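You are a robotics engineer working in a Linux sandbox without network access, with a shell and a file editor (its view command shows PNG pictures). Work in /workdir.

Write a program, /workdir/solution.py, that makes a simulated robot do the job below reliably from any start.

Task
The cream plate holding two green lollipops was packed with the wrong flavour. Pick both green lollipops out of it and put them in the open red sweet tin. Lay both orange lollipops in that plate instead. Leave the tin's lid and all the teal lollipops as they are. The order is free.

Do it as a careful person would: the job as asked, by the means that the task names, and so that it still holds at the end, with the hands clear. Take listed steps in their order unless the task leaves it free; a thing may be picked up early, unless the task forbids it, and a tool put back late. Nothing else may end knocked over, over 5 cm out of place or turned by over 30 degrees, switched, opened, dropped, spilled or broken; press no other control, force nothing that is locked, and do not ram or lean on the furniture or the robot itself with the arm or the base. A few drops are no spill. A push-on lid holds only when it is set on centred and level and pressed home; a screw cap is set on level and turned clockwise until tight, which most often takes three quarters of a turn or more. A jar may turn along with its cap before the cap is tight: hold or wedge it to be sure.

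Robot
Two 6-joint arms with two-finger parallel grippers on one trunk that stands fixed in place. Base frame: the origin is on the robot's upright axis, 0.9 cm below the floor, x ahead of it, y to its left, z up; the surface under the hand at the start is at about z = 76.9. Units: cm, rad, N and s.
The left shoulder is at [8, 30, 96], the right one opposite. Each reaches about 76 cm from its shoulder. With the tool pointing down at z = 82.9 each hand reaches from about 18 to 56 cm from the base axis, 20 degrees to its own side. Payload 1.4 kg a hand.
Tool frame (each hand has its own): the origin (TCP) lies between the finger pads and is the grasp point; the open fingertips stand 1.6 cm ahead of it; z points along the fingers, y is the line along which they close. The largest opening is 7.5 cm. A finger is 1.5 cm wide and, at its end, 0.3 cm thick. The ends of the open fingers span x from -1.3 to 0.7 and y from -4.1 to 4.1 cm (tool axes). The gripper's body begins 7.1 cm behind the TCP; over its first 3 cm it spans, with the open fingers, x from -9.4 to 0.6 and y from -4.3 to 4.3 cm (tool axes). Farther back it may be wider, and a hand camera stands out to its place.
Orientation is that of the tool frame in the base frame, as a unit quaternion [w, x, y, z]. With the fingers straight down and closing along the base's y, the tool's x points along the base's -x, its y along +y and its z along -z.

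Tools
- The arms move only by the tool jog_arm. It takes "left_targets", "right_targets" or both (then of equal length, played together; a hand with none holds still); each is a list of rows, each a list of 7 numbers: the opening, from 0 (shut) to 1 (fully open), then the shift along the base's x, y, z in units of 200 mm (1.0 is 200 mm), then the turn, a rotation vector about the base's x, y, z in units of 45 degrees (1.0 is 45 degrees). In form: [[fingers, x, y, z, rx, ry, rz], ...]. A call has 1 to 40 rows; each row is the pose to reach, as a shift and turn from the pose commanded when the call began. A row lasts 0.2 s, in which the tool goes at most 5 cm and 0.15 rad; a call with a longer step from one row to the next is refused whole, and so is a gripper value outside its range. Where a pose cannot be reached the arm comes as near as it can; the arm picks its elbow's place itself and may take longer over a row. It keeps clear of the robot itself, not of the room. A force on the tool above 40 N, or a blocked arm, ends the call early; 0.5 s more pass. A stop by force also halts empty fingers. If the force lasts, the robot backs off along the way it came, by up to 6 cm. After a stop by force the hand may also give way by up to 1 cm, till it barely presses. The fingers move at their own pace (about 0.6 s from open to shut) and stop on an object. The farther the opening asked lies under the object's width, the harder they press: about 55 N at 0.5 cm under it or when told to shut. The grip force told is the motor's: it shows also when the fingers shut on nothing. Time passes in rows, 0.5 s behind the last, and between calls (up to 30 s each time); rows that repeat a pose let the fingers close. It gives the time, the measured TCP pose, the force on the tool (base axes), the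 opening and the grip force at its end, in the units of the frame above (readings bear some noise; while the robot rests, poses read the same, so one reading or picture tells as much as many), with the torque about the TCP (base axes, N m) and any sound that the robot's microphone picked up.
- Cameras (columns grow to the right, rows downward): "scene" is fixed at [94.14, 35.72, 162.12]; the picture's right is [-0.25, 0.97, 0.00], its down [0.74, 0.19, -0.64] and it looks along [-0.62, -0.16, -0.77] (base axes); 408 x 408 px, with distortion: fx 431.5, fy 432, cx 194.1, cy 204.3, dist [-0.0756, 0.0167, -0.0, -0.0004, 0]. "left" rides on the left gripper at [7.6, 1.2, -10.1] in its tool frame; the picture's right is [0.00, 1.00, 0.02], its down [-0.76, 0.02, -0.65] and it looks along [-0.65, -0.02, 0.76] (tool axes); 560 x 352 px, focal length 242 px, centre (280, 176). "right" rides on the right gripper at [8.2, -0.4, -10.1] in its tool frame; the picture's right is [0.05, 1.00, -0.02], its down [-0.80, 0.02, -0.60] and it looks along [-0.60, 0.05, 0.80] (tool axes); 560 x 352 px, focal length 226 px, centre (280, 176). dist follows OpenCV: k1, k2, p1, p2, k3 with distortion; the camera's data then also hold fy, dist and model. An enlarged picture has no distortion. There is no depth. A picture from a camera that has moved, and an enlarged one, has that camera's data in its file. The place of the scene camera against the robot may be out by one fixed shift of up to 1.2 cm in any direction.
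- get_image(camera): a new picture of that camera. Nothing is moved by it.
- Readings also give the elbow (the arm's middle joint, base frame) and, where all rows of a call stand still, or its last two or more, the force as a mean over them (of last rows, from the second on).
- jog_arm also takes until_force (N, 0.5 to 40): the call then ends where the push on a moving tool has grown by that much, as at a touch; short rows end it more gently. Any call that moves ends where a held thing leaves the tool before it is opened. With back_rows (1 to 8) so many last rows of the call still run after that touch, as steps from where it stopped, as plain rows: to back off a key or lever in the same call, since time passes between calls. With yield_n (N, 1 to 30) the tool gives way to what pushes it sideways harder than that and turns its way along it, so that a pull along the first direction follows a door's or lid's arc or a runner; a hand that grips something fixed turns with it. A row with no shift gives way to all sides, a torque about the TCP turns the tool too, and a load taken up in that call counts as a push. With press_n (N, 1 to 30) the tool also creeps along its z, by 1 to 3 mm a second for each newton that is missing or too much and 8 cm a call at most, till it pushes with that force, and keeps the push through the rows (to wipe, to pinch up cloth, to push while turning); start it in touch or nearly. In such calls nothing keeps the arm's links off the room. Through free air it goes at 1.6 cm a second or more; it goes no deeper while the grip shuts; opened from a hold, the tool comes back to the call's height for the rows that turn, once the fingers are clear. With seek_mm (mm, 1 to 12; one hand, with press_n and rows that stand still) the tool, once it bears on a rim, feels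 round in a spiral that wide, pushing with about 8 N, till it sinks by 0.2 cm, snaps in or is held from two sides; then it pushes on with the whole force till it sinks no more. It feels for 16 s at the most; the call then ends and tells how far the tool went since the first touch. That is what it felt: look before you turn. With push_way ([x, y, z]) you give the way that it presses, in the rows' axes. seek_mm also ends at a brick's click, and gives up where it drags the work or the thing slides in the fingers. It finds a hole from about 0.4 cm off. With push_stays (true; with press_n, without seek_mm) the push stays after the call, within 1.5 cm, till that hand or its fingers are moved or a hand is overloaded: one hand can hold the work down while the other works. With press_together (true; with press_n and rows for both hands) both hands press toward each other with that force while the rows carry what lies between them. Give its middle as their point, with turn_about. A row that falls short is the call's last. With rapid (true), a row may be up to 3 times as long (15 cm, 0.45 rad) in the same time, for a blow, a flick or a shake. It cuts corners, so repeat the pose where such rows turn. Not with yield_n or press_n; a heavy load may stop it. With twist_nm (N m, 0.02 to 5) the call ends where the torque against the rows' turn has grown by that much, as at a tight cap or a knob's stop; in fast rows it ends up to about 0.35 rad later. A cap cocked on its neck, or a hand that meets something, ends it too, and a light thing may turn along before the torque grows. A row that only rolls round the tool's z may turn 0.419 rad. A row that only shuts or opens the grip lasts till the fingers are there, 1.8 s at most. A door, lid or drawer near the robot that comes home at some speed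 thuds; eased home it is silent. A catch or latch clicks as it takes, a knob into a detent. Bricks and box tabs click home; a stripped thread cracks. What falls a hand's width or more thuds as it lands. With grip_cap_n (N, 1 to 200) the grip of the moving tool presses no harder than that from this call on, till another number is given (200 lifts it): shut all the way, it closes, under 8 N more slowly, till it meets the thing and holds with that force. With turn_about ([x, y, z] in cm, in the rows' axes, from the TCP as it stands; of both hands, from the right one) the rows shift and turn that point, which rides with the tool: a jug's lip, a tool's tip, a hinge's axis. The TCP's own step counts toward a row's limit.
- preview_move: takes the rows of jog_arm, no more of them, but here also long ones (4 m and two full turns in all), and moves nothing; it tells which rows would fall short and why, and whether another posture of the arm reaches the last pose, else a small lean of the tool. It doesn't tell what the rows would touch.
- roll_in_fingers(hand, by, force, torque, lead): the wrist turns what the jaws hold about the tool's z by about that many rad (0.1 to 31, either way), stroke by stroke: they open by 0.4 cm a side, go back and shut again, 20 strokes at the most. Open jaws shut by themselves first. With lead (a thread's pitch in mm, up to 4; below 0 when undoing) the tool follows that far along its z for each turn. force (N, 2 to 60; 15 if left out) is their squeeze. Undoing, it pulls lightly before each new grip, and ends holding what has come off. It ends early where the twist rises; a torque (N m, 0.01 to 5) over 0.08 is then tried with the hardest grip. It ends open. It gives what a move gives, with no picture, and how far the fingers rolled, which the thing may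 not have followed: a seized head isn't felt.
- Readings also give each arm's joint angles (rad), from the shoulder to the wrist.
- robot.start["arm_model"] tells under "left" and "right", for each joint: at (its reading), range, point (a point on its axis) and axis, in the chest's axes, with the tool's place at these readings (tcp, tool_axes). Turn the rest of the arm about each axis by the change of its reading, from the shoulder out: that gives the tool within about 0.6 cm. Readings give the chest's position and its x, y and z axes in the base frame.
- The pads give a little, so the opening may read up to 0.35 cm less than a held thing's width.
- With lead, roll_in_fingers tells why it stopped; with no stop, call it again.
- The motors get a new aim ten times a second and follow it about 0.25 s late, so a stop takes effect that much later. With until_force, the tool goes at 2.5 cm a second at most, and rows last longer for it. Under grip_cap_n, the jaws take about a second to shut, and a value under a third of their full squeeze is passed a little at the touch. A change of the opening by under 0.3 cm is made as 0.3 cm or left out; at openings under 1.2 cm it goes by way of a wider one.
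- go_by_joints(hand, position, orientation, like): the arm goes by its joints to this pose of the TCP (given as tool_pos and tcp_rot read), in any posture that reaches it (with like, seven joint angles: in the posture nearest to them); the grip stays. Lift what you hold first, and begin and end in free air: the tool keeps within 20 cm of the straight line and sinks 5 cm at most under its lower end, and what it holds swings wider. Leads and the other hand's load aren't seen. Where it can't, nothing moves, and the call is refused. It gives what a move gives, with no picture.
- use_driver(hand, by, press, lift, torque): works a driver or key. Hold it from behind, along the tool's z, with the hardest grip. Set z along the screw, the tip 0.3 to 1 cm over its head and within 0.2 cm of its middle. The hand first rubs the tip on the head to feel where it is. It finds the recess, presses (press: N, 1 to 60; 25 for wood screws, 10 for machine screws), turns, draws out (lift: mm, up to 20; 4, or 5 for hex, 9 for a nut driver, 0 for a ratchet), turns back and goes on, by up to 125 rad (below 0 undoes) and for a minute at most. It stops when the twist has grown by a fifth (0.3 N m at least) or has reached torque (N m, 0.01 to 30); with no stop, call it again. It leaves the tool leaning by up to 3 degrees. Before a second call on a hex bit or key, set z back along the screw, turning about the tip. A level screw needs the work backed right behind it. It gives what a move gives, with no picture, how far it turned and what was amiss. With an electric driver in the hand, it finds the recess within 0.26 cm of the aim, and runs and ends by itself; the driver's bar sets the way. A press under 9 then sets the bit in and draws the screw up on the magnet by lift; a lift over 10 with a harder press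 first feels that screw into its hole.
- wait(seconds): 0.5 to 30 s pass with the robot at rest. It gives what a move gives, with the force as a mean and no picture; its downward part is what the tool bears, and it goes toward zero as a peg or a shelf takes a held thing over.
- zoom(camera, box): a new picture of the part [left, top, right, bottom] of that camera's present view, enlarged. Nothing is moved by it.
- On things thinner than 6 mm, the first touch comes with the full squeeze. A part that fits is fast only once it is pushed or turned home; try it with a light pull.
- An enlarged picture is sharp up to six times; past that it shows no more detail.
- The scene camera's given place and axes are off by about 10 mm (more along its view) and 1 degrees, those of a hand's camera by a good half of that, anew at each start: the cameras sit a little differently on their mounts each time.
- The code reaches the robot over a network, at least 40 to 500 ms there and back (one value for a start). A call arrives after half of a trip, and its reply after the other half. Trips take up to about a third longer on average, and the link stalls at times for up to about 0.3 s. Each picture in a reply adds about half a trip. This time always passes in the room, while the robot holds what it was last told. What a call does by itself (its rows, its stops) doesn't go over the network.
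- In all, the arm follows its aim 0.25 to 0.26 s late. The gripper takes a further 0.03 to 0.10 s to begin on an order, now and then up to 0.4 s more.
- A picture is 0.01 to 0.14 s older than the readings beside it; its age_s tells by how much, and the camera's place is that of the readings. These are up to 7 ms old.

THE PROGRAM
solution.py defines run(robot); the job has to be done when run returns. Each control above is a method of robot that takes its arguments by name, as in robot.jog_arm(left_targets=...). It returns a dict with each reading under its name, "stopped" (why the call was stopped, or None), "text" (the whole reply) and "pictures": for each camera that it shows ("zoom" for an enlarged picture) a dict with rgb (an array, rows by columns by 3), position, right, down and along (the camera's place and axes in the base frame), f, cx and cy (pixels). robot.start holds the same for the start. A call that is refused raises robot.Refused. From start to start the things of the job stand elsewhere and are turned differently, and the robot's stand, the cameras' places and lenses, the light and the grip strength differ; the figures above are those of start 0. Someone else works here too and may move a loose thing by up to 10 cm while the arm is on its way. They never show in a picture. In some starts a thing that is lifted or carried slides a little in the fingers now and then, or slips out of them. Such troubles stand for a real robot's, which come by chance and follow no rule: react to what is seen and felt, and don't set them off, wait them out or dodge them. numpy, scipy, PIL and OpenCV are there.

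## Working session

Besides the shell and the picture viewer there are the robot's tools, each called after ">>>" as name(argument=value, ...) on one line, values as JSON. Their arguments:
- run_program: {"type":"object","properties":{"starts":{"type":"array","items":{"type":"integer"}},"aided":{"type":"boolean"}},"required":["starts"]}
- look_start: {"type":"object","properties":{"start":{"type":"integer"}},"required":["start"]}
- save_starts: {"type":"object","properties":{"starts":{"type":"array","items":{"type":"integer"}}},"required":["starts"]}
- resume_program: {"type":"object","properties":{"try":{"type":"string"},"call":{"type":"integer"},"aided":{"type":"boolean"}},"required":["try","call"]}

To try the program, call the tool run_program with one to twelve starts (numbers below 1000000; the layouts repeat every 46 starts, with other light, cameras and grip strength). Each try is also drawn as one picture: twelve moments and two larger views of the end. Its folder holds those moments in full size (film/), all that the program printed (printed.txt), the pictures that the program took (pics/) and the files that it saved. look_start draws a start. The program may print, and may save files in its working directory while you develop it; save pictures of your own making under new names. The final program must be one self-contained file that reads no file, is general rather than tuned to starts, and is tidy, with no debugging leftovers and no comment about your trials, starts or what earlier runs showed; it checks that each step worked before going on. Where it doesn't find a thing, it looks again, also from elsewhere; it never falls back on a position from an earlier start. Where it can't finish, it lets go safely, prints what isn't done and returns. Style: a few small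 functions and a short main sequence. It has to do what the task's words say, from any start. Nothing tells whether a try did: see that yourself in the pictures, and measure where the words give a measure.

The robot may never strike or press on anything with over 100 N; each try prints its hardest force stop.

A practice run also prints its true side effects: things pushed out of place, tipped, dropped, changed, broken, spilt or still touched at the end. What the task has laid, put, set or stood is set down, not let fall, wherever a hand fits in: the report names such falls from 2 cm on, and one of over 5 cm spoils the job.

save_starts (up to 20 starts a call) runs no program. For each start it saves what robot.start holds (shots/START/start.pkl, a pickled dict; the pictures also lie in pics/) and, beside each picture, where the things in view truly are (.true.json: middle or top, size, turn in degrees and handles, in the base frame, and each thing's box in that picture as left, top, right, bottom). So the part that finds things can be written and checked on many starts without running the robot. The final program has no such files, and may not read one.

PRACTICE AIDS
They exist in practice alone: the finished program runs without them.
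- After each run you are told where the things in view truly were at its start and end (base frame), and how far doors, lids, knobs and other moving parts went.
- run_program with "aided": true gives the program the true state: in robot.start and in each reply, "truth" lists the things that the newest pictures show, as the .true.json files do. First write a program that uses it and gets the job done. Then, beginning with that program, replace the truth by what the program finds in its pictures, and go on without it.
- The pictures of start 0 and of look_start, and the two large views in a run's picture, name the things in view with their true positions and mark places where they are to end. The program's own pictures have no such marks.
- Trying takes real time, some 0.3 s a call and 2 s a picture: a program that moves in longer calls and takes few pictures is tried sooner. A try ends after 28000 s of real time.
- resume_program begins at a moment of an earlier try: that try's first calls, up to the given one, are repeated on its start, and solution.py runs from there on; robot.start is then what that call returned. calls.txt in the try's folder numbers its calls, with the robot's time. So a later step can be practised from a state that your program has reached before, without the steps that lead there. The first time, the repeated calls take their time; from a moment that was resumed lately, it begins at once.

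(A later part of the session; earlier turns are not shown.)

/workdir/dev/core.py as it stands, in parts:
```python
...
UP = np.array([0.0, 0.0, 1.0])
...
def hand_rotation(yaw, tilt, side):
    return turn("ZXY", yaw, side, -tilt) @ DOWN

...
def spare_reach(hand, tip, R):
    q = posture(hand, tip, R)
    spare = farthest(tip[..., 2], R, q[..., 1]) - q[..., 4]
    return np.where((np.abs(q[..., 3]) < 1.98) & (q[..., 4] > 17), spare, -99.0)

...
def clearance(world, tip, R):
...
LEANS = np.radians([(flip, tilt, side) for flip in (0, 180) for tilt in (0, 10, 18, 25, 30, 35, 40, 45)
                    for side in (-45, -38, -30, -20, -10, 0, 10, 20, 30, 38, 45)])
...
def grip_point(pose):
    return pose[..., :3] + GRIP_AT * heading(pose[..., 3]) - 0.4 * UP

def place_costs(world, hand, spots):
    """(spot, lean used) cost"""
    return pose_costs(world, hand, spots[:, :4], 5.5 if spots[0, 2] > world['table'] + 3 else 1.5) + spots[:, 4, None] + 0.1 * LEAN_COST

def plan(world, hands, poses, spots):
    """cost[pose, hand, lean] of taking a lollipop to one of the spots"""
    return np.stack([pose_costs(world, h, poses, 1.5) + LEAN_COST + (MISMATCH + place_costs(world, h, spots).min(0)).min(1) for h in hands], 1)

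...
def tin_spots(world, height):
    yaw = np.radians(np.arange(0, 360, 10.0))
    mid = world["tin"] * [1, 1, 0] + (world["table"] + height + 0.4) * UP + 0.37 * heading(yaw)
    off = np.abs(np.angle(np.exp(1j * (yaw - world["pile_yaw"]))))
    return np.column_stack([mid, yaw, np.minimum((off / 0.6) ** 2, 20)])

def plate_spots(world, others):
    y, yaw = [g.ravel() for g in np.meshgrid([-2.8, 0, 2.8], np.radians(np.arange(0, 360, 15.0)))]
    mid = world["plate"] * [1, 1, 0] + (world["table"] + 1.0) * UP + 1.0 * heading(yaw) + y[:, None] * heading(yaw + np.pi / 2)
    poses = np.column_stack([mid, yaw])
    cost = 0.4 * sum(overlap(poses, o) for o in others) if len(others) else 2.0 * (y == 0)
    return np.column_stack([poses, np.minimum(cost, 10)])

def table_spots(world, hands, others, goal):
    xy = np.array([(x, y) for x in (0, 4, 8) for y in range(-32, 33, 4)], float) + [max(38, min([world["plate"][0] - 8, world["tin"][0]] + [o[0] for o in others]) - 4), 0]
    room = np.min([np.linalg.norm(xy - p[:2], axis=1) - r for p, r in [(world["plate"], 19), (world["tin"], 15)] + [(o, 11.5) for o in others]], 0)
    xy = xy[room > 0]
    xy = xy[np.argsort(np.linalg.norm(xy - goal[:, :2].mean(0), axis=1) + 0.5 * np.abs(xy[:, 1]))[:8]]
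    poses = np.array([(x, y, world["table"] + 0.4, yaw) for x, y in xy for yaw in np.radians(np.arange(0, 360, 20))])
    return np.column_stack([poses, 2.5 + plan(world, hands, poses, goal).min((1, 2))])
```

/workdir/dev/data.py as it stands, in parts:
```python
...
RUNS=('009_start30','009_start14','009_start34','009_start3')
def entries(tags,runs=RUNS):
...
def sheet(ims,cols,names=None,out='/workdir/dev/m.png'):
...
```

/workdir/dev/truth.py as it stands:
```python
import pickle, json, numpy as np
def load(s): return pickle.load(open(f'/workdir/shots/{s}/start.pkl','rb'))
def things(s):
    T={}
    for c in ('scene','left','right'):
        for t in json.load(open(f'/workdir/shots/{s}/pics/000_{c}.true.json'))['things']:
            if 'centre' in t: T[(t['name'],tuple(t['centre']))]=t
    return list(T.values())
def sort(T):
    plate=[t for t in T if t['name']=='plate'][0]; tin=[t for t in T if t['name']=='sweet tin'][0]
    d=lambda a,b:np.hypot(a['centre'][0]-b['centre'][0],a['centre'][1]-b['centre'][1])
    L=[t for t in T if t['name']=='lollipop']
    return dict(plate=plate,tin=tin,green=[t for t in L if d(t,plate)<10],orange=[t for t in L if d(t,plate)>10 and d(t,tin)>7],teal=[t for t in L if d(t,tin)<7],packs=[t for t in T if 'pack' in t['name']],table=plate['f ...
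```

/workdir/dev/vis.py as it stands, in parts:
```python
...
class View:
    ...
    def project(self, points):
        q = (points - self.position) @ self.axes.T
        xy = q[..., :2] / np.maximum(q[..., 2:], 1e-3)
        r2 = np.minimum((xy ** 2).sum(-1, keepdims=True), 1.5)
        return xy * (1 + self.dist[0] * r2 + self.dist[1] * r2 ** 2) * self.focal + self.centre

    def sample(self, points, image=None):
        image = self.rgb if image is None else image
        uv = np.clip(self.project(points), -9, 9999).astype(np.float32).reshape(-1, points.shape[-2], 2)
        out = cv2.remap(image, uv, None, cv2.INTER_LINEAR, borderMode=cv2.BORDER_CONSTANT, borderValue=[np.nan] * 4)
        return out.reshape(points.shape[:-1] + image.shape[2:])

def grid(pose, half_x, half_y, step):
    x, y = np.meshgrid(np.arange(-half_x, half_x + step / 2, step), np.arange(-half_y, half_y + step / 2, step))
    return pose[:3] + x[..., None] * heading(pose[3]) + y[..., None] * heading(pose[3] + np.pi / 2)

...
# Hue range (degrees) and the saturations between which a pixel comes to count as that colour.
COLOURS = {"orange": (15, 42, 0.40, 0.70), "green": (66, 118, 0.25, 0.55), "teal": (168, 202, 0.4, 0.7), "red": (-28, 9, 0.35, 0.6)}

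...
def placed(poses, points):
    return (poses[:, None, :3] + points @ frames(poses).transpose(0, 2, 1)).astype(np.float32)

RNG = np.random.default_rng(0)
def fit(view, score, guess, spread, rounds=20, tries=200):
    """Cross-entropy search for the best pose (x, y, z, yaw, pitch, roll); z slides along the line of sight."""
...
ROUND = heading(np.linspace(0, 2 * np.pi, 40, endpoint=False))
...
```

View /workdir/dev/m.png

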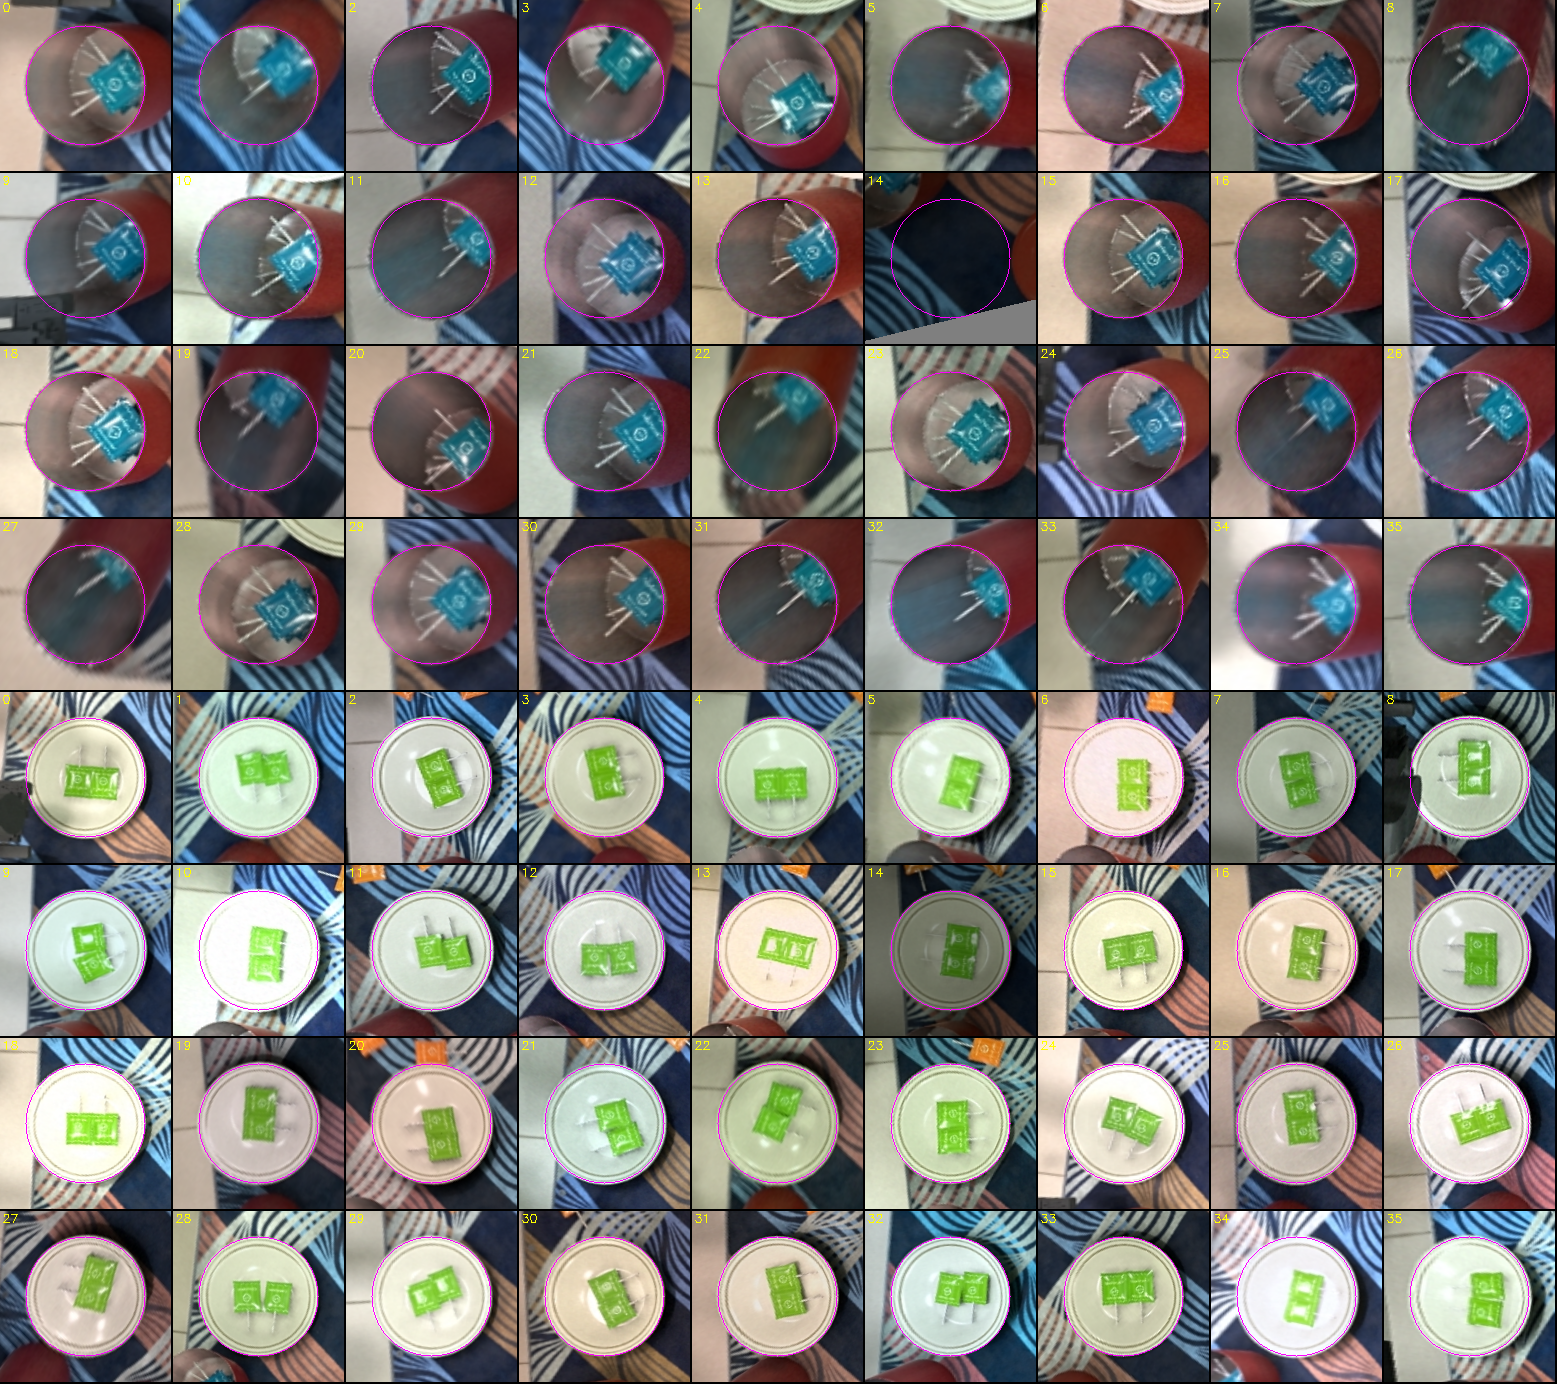

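```bash
cd /workdir; sed -i 's/"red": (-28, 9, 0.35, 0.6)/"red": (-30, 17, 0.35, 0.6)/' dev/vis.py; cat >> dev/vis.py <<'E'

def find_vessel(view, make_score, at, reach, height):
    """Best fit of the plate or the tin within reach (x, y) of a place on the table."""
    seeds = grid(np.append(at[:3], 0), *reach, 1.0).reshape(-1, 3)
    seeds = np.pad(seeds, ((0, 0), (0, 3)))
    scores, fits = make_score(view, at)(seeds), []
    for _ in range(4):
        seed = seeds[scores.argmax()]
        scores[np.linalg.norm(seeds - seed, axis=1) < 3] = -9
        fits.append(fit(view, make_score(view, seed), seed, (1, 1, height, 0, height / 30, height / 30), 14))
    best = max(fits, key=lambda f: f[0])[1]
    return fit(view, make_score(view, best), best, (0.4, 0.4, height / 2, 0, height / 60, height / 60), 14)
E
cat > dev/t5.py <<'E'
from data import *
import time
kind=sys.argv[1]; mk={'tin':tin_score,'plate':plate_score}[kind]; r,z={'tin':(7.3,8),'plate':(12,3.4)}[kind]
ims=[];N=[]
for e in entries(('over','set','look7'),RUNS):
    T=[t for t in e['truth'] if t['name']=={'tin':'sweet tin','plate':'plate'}[kind] and t['centre'][0]<85]
    if not T: continue
    c=np.r_[T[0]['centre'][:2],T[0]['foot_top_z'][0]]; V=e['view']
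    if np.linalg.norm(c[:2]-e['tip'][:2])>(22 if e['tag']=='look7' else 10): continue
    t0=time.time(); q,p=find_vessel(V,mk,c+np.r_[RNG.normal(0,2,2),RNG.normal(0,.5)],(10,10),1.5)
    print(e['name'],'%.1fs %.2f'%(time.time()-t0,q),mk(V,p,True)(p[None])[0],p[:3]-c,np.round(np.degrees(p[4:])))
    im=(np.nan_to_num(V.rgb,nan=.5)*255).astype(np.uint8).copy()
    for u in V.project(placed(p[None],r*ROUND+z*UP)[0]): cv2.circle(im,tuple(int(round(x)) for x in np.clip(u,-99,999)),3,(255,0,255),-1)
    ims.append(cv2.resize(im,None,fx=.47,fy=.47,interpolation=cv2.INTER_AREA)); N.append(e['name']+' %.2f'%q)
while len(ims)%6: ims.append(ims[0]*0); N.append('')
sheet(ims,6,N,out=f'/workdir/dev/m_{kind}.png')
E
python3 dev/t5.py tin > /tmp/a & python3 dev/t5.py plate > /tmp/b; wait; cat /tmp/a /tmp/b; python3 -c "
import cv2,numpy as np
cv2.imwrite('/workdir/dev/m.png',np.vstack([cv2.imread('/workdir/dev/m_%s.png'%k) for k in('tin','plate')]))"
```

```text
14/17 look7 0.4s 0.91 [0.49 0.42] [ 0.27 -1.36 -0.04] [-1. -3.]
14/21 look7 0.4s 0.97 [0.52 0.45] [ 0.58 -1.13 -0.44] [-2. -4.]
34/9 look7 0.4s 0.52 [0.08 0.44] [ 4.04 -3.98 -0.87] [-0. -0.]
34/13 over 0.4s 0.69 [0.06 0.63] [1.81 9.35 0.76] [0. 1.]
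34/14 set 0.4s 0.64 [0.   0.64] [-0.01  0.22 -0.23] [-1.  1.]
34/20 over 0.4s 0.70 [0.  0.7] [ 0.09 -0.08 -0.18] [ 0. -0.]
34/21 set 0.4s 0.73 [0.05 0.7 ] [-0.07  0.37 -0.35] [-1. -0.]
3/16 look7 0.4s 0.54 [0.   0.54] [-10.64  -0.39   0.19] [0. 1.]
3/20 over 0.4s 1.64 [0.8  0.84] [ 0.8  -0.09 -0.07] [-2. -0.]
3/21 set 0.4s 1.56 [0.76 0.79] [ 0.6  -0.13  0.04] [-2. -1.]
3/30 look7 0.4s 0.61 [0.   0.61] [-11.67  -3.51  -1.89] [ 1. -1.]
3/34 over 0.4s 1.65 [0.8  0.85] [ 0.78 -0.14 -0.11] [-2. -1.]
3/35 set 0.4s 1.56 [0.77 0.79] [ 0.5  -0.01  0.03] [-1. -0.]
30/9 look7 0.3s 1.44 [0.67 0.77] [0.84 1.7  1.65] [-4.  2.]
30/13 look7 0.3s 1.52 [0.73 0.79] [1.48 1.07 1.61] [-5.  2.]
30/21 over 0.3s 1.26 [0.56 0.7 ] [ 3.56  8.17 -0.77] [ 4. -6.]
30/22 set 0.3s 1.14 [0.5  0.64] [ 1.81  8.14 -0.02] [-0. -3.]
30/28 over 0.3s 1.29 [0.58 0.71] [13.07  2.21  1.01] [ 6. -1.]
30/29 set 0.3s 1.24 [0.54 0.7 ] [ 7.89 -0.47  2.94] [3. 7.]
14/9 look7 0.3s 1.51 [0.69 0.82] [ 0.04 -1.81  1.27] [-1. -3.]
14/13 look7 0.3s 1.52 [0.68 0.84] [ 0.18 -1.49  1.43] [-1. -4.]
14/17 look7 0.3s 1.57 [0.72 0.84] [ 0.11 -1.46  1.33] [-1. -3.]
14/21 look7 0.3s 1.57 [0.71 0.86] [ 0.07 -1.46  1.4 ] [-1. -3.]
14/25 look7 0.3s 0.74 [0.3  0.44] [ -9.33 -10.78  -0.99] [1. 1.]
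14/29 over 0.3s 1.28 [0.55 0.73] [-0.    0.34 -0.12] [1. 2.]
14/30 set 0.3s 1.15 [0.43 0.72] [ 0.11  0.02 -0.11] [1. 1.]
34/9 look7 0.3s 1.09 [0.5  0.59] [ 0.14 -0.5  -0.15] [ 0. -1.]
34/16 look7 0.3s 1.17 [0.52 0.66] [ 0.58 -0.28 -0.28] [ 2. -3.]
34/31 over 0.3s 1.19 [0.5 0.7] [-0.12 -0.4   0.22] [3. 0.]
34/32 set 0.3s 1.18 [0.49 0.69] [-0.1   0.01 -0.28] [ 1. -2.]
34/38 over 0.3s 1.14 [0.44 0.71] [ 0.02 -1.24  0.24] [0. 2.]
34/39 set 0.3s 1.13 [0.48 0.66] [-0.15  0.03  0.01] [ 1. -2.]
3/9 look7 0.3s 1.22 [0.56 0.66] [ 1.16  0.18 -0.14] [3. 1.]
3/16 look7 0.3s 1.05 [0.47 0.57] [-0.26 -2.08  0.2 ] [-1. -3.]
3/23 look7 0.3s 1.31 [0.59 0.72] [ 1.11  0.3  -0.28] [3. 0.]
3/30 look7 0.3s 1.04 [0.48 0.56] [-0.26 -2.14  0.03] [-1. -3.]
3/41 over 0.3s 1.02 [0.4  0.61] [-1.03  0.96  0.16] [-3. -2.]
3/42 set 0.3s 1.02 [0.46 0.55] [-1.28 11.14 -2.77] [ 1. -3.]
3/48 over 0.3s 1.01 [0.45 0.56] [ 5.1  -1.2  -0.95] [6. 2.]
3/49 set 0.3s 1.30 [0.58 0.72] [12.47 -1.94 -0.26] [8. 2.]
```

View /workdir/dev/m.png

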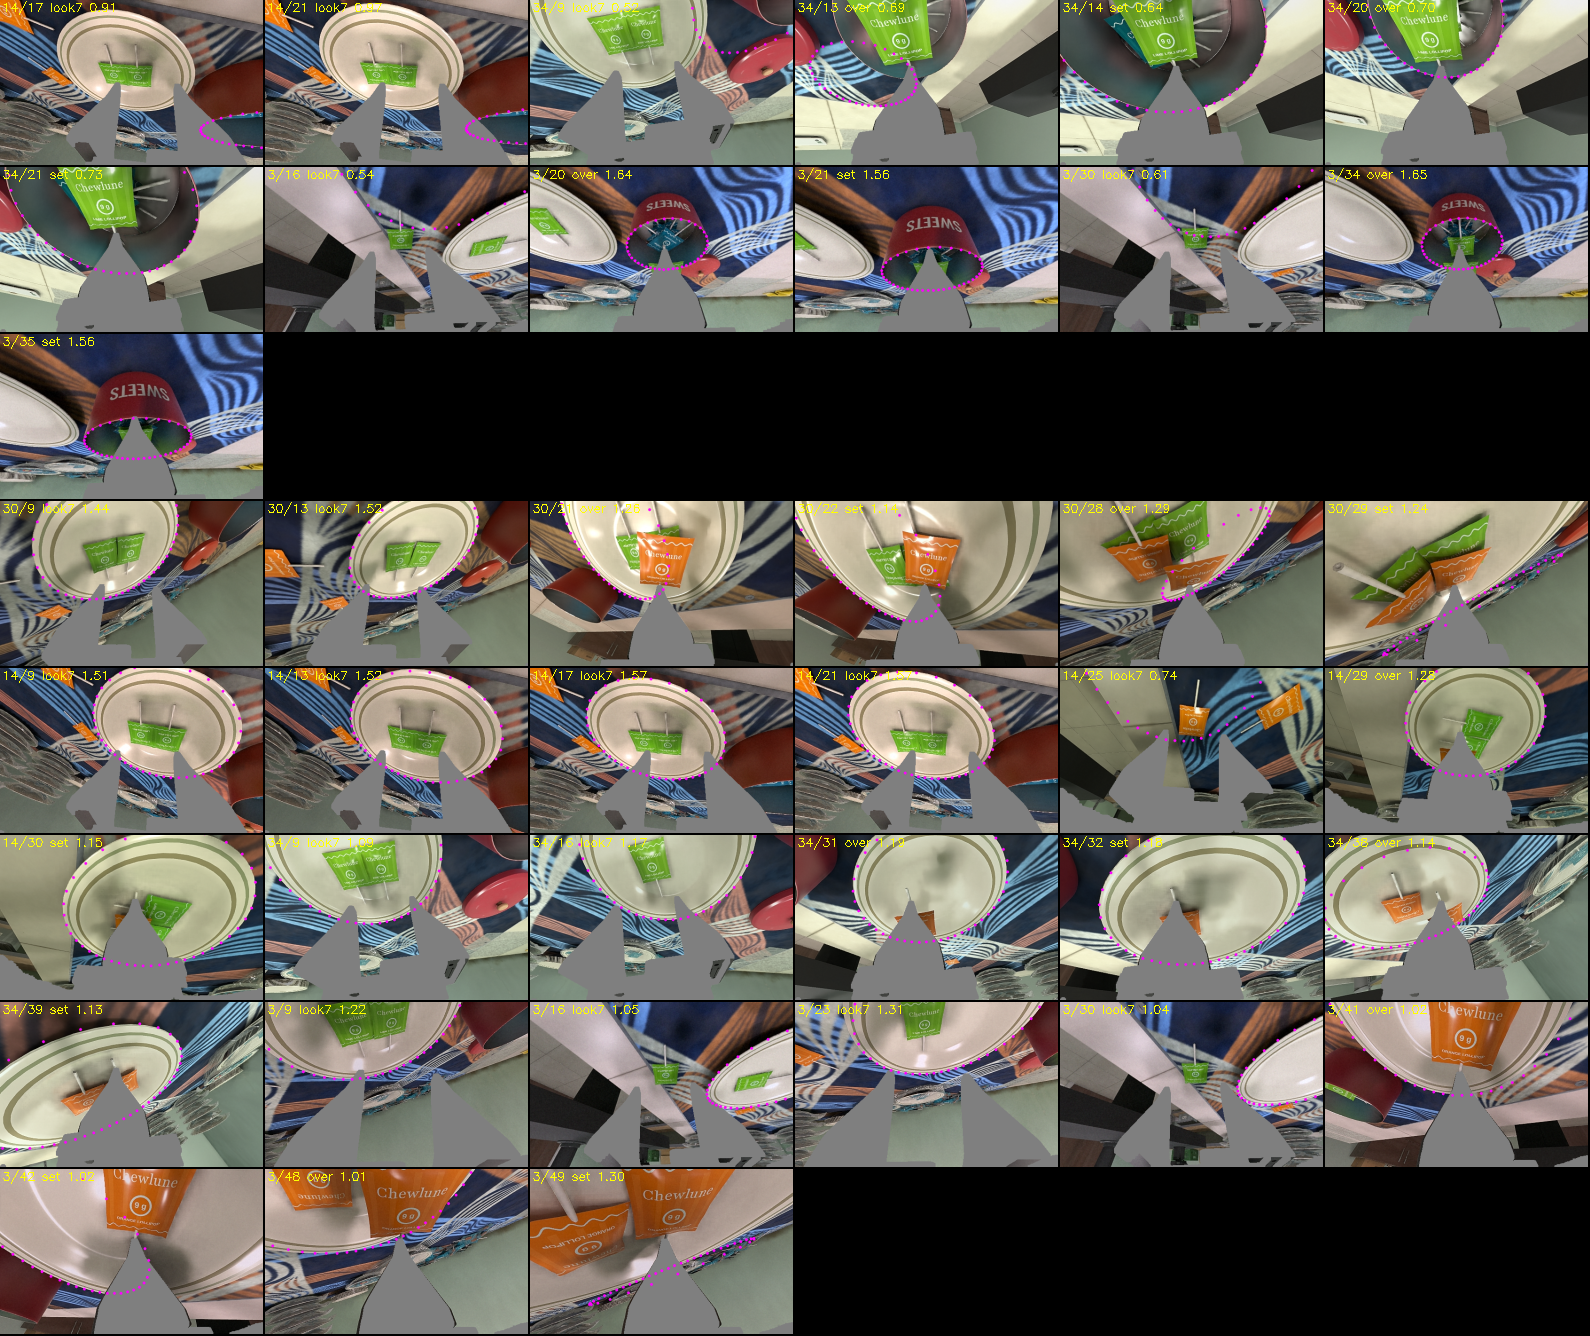

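```bash
cd /workdir; cat > dev/plantest.py <<'E'
import sys; sys.path.insert(0,'/workdir/dev')
import core, truth
from core import *
np.set_printoptions(precision=1,suppress=True)
core.GRIP_AT=float(sys.argv[1]); H=['left','right']
pose=lambda t:np.array(t['centre']+[np.radians(t['yaw'])])
for s in eval(sys.argv[2]) if len(sys.argv)>2 else range(36):
    S=truth.sort(truth.things(s)); W=dict(table=S['table'],plate=np.array(S['plate']['centre']),tin=np.array(S['tin']['centre']),pile_yaw=np.pi)
    todo=[pose(t) for t in S['green']+S['orange']]; line=f'{s:2d}'
    for k,P in enumerate(todo):
        g=k<len(S['green']); goal=tin_spots(W,4.4+0.8*k) if g else plate_spots(W,[])
        C=plan(W,H,P[None],goal)[0]; tag=' '
        if C.min()>4:
            T=table_spots(W,H,todo[k+1:],goal); C2=plan(W,H,P[None],T)[0]
            if C2.min()<C.min(): C=C2; tag='*'
        h,l=np.unravel_index(C.argmin(),C.shape); R=hand_rotation(P[3]+LEANS[l,0],*LEANS[l,1:]); G=grip_point(P)
        line+=f" |{'g' if g else 'o'}{C.min():5.1f}{tag}{H[h][0]}%3.0f,%2.0f,%3.0f"%tuple(np.degrees(LEANS[l]))
        if C.min()>9: line+=f' (sp{spare_reach(H[h],G,R):.1f} cl{clearance(W,G,R):.1f})'
    print(line)
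E
sed -i 's|np.minimum((off / 0.6) \*\* 2, 20)|np.minimum((off / 0.5) ** 2 + (off / 0.7) ** 6, 30)|' dev/core.py; python3 dev/plantest.py 2.5
```

```text
 0 |g  0.0 l180, 0,  0 |g  0.0 l180, 0,  0 |o  0.7 l  0,18,  0 |o  0.4 l180,10, 10
 1 |g  0.3 l180, 0, 10 |g  1.0 l180, 0, 20 |o  1.6 r  0,10, 10 |o  1.7 r180,18,-20
 2 |g  0.7 r  0, 0,  0 |g  0.7 r  0, 0,  0 |o  0.0 r  0, 0,  0 |o  0.0 r  0, 0,  0
 3 |g  6.6*r  0,30, 20 |g  5.3*r  0,25, 10 |o  0.4 r  0, 0,-10 |o  1.3 r  0,25,-10
 4 |g  0.0 l180, 0,  0 |g  0.0 l180, 0,  0 |o  0.0 r  0, 0,  0 |o  1.4 r  0,25,-10
 5 |g  0.7 r  0, 0,  0 |g  0.8 r  0, 0,  0 |o  0.0 r  0, 0,  0 |o  1.6 r  0,25, 10
 6 |g  2.7 r  0,18,-10 |g  1.5 r  0,10,-10 |o  0.0 r  0, 0,  0 |o  0.0 r  0, 0,  0
 7 |g  4.8*l  0,30,-10 |g  5.3*r  0,18,  0 |o  0.0 r  0, 0,  0 |o  1.7 r180, 0,-20
 8 |g  0.8 r180,18, 10 |g  0.9 r180,18, 10 |o  0.0 r  0, 0,  0 |o  0.0 r  0, 0,  0
 9 |g  5.8*r  0,10, 10 |g  5.6*r  0,10, 10 |o  0.0 r180, 0,  0 |o  0.0 r  0, 0,  0
10 |g  2.7 r  0,18,-10 |g  2.3 r  0,10,-10 |o  0.0 r  0, 0,  0 |o  0.5 r180,18,  0
11 |g  0.5 r180,18,  0 |g  0.4 r180,10, 10 |o  0.0 r180, 0,  0 |o  0.1 r  0,10,  0
12 |g  0.4 l180, 0,-10 |g  2.8*l  0,10, 10 |o  0.3 l180,10, 10 |o  0.8 r180, 0,-10
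13 |g  0.8 r180, 0, 10 |g  0.9 r  0,10,-10 |o  0.0 r  0, 0,  0 |o  0.1 r  0,10,  0
14 |g  1.8 l180,18,-20 |g  0.7 l180,18,-10 |o  0.0 r180, 0,  0 |o  0.1 r180,10,  0
15 |g  0.0 l180, 0,  0 |g  0.0 l180, 0,  0 |o  0.3 r180, 0, 10 |o  0.3 r180, 0,-10
16 |g  2.9 r  0,18,-10 |g  2.3 r  0,10,-10 |o  0.0 r  0, 0,  0 |o  0.3 r  0,10,  0
17 |g  0.6 l180,18,  0 |g  0.3 l180,10,-10 |o  0.6 r  0,10, 10 |o  0.6 r180,10,-10
18 |g  3.7 r180,25,  0 |g  3.1 r180,18, 10 |o  0.0 r180, 0,  0 |o  0.4 r  0,10, 10
19 |g  3.0*l  0,10,-10 |g  3.2*l  0,18,  0 |o  0.2 l  0, 0, 10 |o  1.4 r  0,18, 10
20 |g  2.2 l180,25,-10 |g  1.4 l180,25,-10 |o  0.8 r180, 0,-10 |o  1.9 r  0,25, 10
21 |g  0.0 l180, 0,  0 |g  0.0 l180, 0,  0 |o  0.0 l180, 0,  0 |o  1.3 l180, 0, 20
22 |g  3.0*l  0, 0,  0 |g  3.1*l  0,10,-10 |o  0.3 l  0,10,-10 |o  2.7 l  0, 0, 30
23 |g  3.1 r  0,10,-10 |g  2.3 r  0,10,-10 |o  0.0 r  0, 0,  0 |o  0.0 r180, 0,  0
24 |g  0.0 l180, 0,  0 |g  0.0 l180, 0,  0 |o  0.3 l180, 0,-10 |o  0.4 r  0, 0, 10
25 |g  3.7*l  0,25,  0 |g  4.0*l  0,25,-10 |o  0.6 r  0, 0,-10 |o  0.7 r180,18,-10
26 |g  1.4 l180, 0,-20 |g  0.6 l180,10,-10 |o  0.0 r  0, 0,  0 |o  4.7 r180, 0,-38
27 |g  0.0 l180, 0,  0 |g  0.0 l180, 0,  0 |o  0.0 l  0, 0,  0 |o  2.9 l  0,35,  0
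28 |g  0.8 l180, 0, 10 |g  2.8 l180,25, 10 |o  1.4 r180,10,-10 |o  1.4 r180,10,-10
29 |g  0.0 l180, 0,  0 |g  0.0 l180, 0,  0 |o  0.1 l180, 0,  0 |o  0.3 r  0,10, 10
30 |g 45.5*r  0,25, 30 (sp0.5 cl1.7) |g 42.6*r  0,25, 20 (sp0.8 cl1.9) |o  1.1 r  0,10,-10 |o  5.8 r  0,35, 20Traceback (most recent call last):
  File "/workdir/dev/plantest.py", line 14, in <module>
    T=table_spots(W,H,todo[k+1:],goal); C2=plan(W,H,P[None],T)[0]
  File "/workdir/dev/core.py", line 176, in table_spots
    return np.column_stack([poses, 2.5 + plan(world, hands, poses, goal).min((1, 2))])
                                         ~~~~^^^^^^^^^^^^^^^^^^^^^^^^^^^
  File "/workdir/dev/core.py", line 142, in plan
    return np.stack([pose_costs(world, h, poses, 1.5) + LEAN_COST + (MISMATCH + place_costs(world, h, spots).min(0)).min(1) for h in hands], 1)
                     ~~~~~~~~~~^^^^^^^^^^^^^^^^^^^^^^
  File "/workdir/dev/core.py", line 124, in pose_costs
    R = hand_rotation(poses[:, 3, None] + LEANS[:, 0], LEANS[:, 1], LEANS[:, 2])
                      ~~~~~^^^^^^^^^^^^
IndexError: too many indices for array: array is 1-dimensional, but 2 were indexed
```

```bash
cd /workdir; cat > dev/t6.py <<'E'
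from data import *
import core, truth
core.GRIP_AT=2.5; H=['left','right']
pose=lambda t:np.array(t['centre']+[np.radians(t['yaw'])])
for s in range(36):
    T=truth.things(s); S=truth.sort(T); W=dict(table=S['table'],plate=np.array(S['plate']['centre']),tin=np.array(S['tin']['centre']),pile_yaw=np.pi)
    goal=tin_spots(W,4.4); c=[place_costs(W,h,goal).min() for h in H]
    lid=[t for t in T if t['name']=='tin']
    print(s,'tin',W['tin'][:2],'plate',W['plate'][:2],'cost',np.array(c),'lid',[(t['centre'][:2]) for t in lid],'o',[t['centre'][:2] for t in S['orange']])
E
python3 dev/t6.py
```

```text
0 tin [39.5 46.1] plate [51.1 20.9] cost [  0. 100.] lid [] o [[43.2, -6.7], [51.5, -1.6]]
1 tin [53.3 30.3] plate [57.  9.] cost [  0.01 100.  ] lid [] o [[46.1, -16.8], [66.5, -27.6]]
2 tin [44.   2.3] plate [ 42.4 -21.2] cost [0.   0.01] lid [] o [[35.5, -39.9], [47.5, -42.8]]
3 tin [60.9 19.2] plate [58.4 -3.6] cost [0.09 5.16] lid [] o [[44.7, -22.5], [59.5, -27.0]]
4 tin [42.4 27.7] plate [44.3  4.2] cost [0.   2.02] lid [] o [[47.7, -29.7], [61.5, -16.3]]
5 tin [42.3  6.7] plate [ 43.1 -14.6] cost [0.   0.03] lid [] o [[40.0, -36.3], [62.9, -33.5]]
6 tin [44.6 12.7] plate [ 46.1 -10. ] cost [0.   0.15] lid [] o [[42.8, -38.1], [50.9, -31.1]]
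7 tin [52.1 15.3] plate [51.6 -6.9] cost [0.01 1.58] lid [] o [[55.9, -25.6], [67.4, -32.7]]
8 tin [45.5 10.3] plate [ 54.5 -13.3] cost [0.   0.12] lid [] o [[39.6, -38.2], [49.0, -32.2]]
9 tin [42.8 22.5] plate [46.5  0.9] cost [0.   1.31] lid [] o [[35.4, -22.1], [49.1, -22.7]]
10 tin [46.1  9.2] plate [ 47.6 -12.8] cost [0.   0.09] lid [] o [[44.7, -40.8], [62.3, -28.8]]
11 tin [43.8  7.1] plate [ 53.2 -13.1] cost [0.   0.03] lid [] o [[35.7, -28.8], [51.7, -33.5]]
12 tin [42.8 29.6] plate [54.3  8.1] cost [0.   2.73] lid [] o [[35.6, -15.6], [57.3, -21.4]]
13 tin [44.1  7.5] plate [ 51.  -13.1] cost [0.   0.04] lid [] o [[43.4, -43.2], [54.1, -33.7]]
14 tin [50.9 11.3] plate [ 51.4 -10.3] cost [0.01 0.82] lid [] o [[42.9, -27.8], [56.9, -30.8]]
15 tin [44.9 32.5] plate [48.6  9.4] cost [0.   5.37] lid [] o [[41.6, -13.5], [57.7, -14.0]]
16 tin [47.1 10.4] plate [ 47.1 -10.7] cost [0.   0.23] lid [] o [[37.9, -39.1], [54.5, -35.4]]
17 tin [56.7 25.6] plate [55.2  3.2] cost [0.01 6.97] lid [] o [[48.1, -15.8], [58.1, -31.4]]
18 tin [47.2 18.2] plate [50.4 -6.3] cost [0.   1.45] lid [] o [[43.6, -30.5], [56.7, -29.6]]
19 tin [52.8 35.5] plate [51.5 11.6] cost [  0.01 100.  ] lid [] o [[42.6, -11.0], [56.7, -15.2]]
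20 tin [49.8 23.2] plate [60.4 -1.9] cost [0.  2.6] lid [] o [[43.9, -24.1], [60.5, -19.4]]
21 tin [41.9 45.6] plate [46.  20.5] cost [  0. 100.] lid [] o [[41.8, 1.4], [60.0, 1.9]]
22 tin [49.2 42.4] plate [50.5 19.5] cost [  0. 100.] lid [] o [[44.4, -1.7], [63.9, -3.1]]
23 tin [50.5  4.3] plate [ 49.2 -19.7] cost [0.03 0.06] lid [] o [[42.7, -49.3], [53.4, -36.2]]
24 tin [49.1 36.2] plate [47.5 11.8] cost [  0. 100.] lid [] o [[42.6, -10.9], [57.4, -14.5]]
25 tin [50.8 30.5] plate [54.8  5.9] cost [0.   7.09] lid [] o [[41.0, -15.4], [58.3, -22.5]]
26 tin [56.5 21.3] plate [53.3 -1.2] cost [0.03 4.38] lid [] o [[46.1, -27.2], [71.8, -24.0]]
27 tin [39.9 47.5] plate [52.2 27. ] cost [  0. 100.] lid [] o [[38.2, 2.1], [56.4, -2.0]]
28 tin [49.3 24.6] plate [59.1  5.7] cost [0.   2.69] lid [] o [[47.5, -19.1], [59.8, -20.7]]
29 tin [45.3 39.3] plate [44.6 12.4] cost [  0. 100.] lid [] o [[37.5, -10.8], [50.8, -9.5]]
30 tin [60.3 23.9] plate [60.7 -0.4] cost [  0.04 100.  ] lid [] o [[51.9, -19.8], [69.1, -23.6]]
31 tin [43.4 20.5] plate [46.6 -0.9] cost [0.   1.26] lid [] o [[37.9, -23.2], [51.0, -22.4]]
32 tin [50.1 17.6] plate [58.7 -3.7] cost [0.   1.58] lid [] o [[52.5, -32.3], [64.9, -27.4]]
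33 tin [49.4  7. ] plate [ 61.3 -17.3] cost [0.01 0.19] lid [] o [[43.7, -41.7], [56.2, -41.1]]
34 tin [40.2 38.6] plate [53.1 20.8] cost [  0. 100.] lid [] o [[37.1, -11.2], [49.7, -16.6]]
35 tin [52.6 10.1] plate [ 49.6 -13.6] cost [0.02 0.88] lid [] o [[38.2, -38.3], [60.8, -36.2]]
```

```bash
cd /workdir; cat > dev/t7.py <<'E'
from data import *
import truth
ims=[];N=[]
for s in range(36):
    st=truth.load(s); S=truth.sort(truth.things(s)); V=View(st['pictures']['scene'])
    c=np.r_[S['plate']['centre'][:2],S['table']]; q,p=find_vessel(V,plate_score,c,(5,5),0.3); V.position-=p[:3]-c
    im=V.sample(grid(np.array([45,0,S['table'],0]),35,60,0.4)).transpose(1,0,2).copy()
    for x in (30,40): im[int((x-10)/.4),::3]=(1,0,1)
    ims.append(im); N.append(str(s))
sheet(ims,5,N)
E
python3 dev/t7.py
```

```text
(no output)
```

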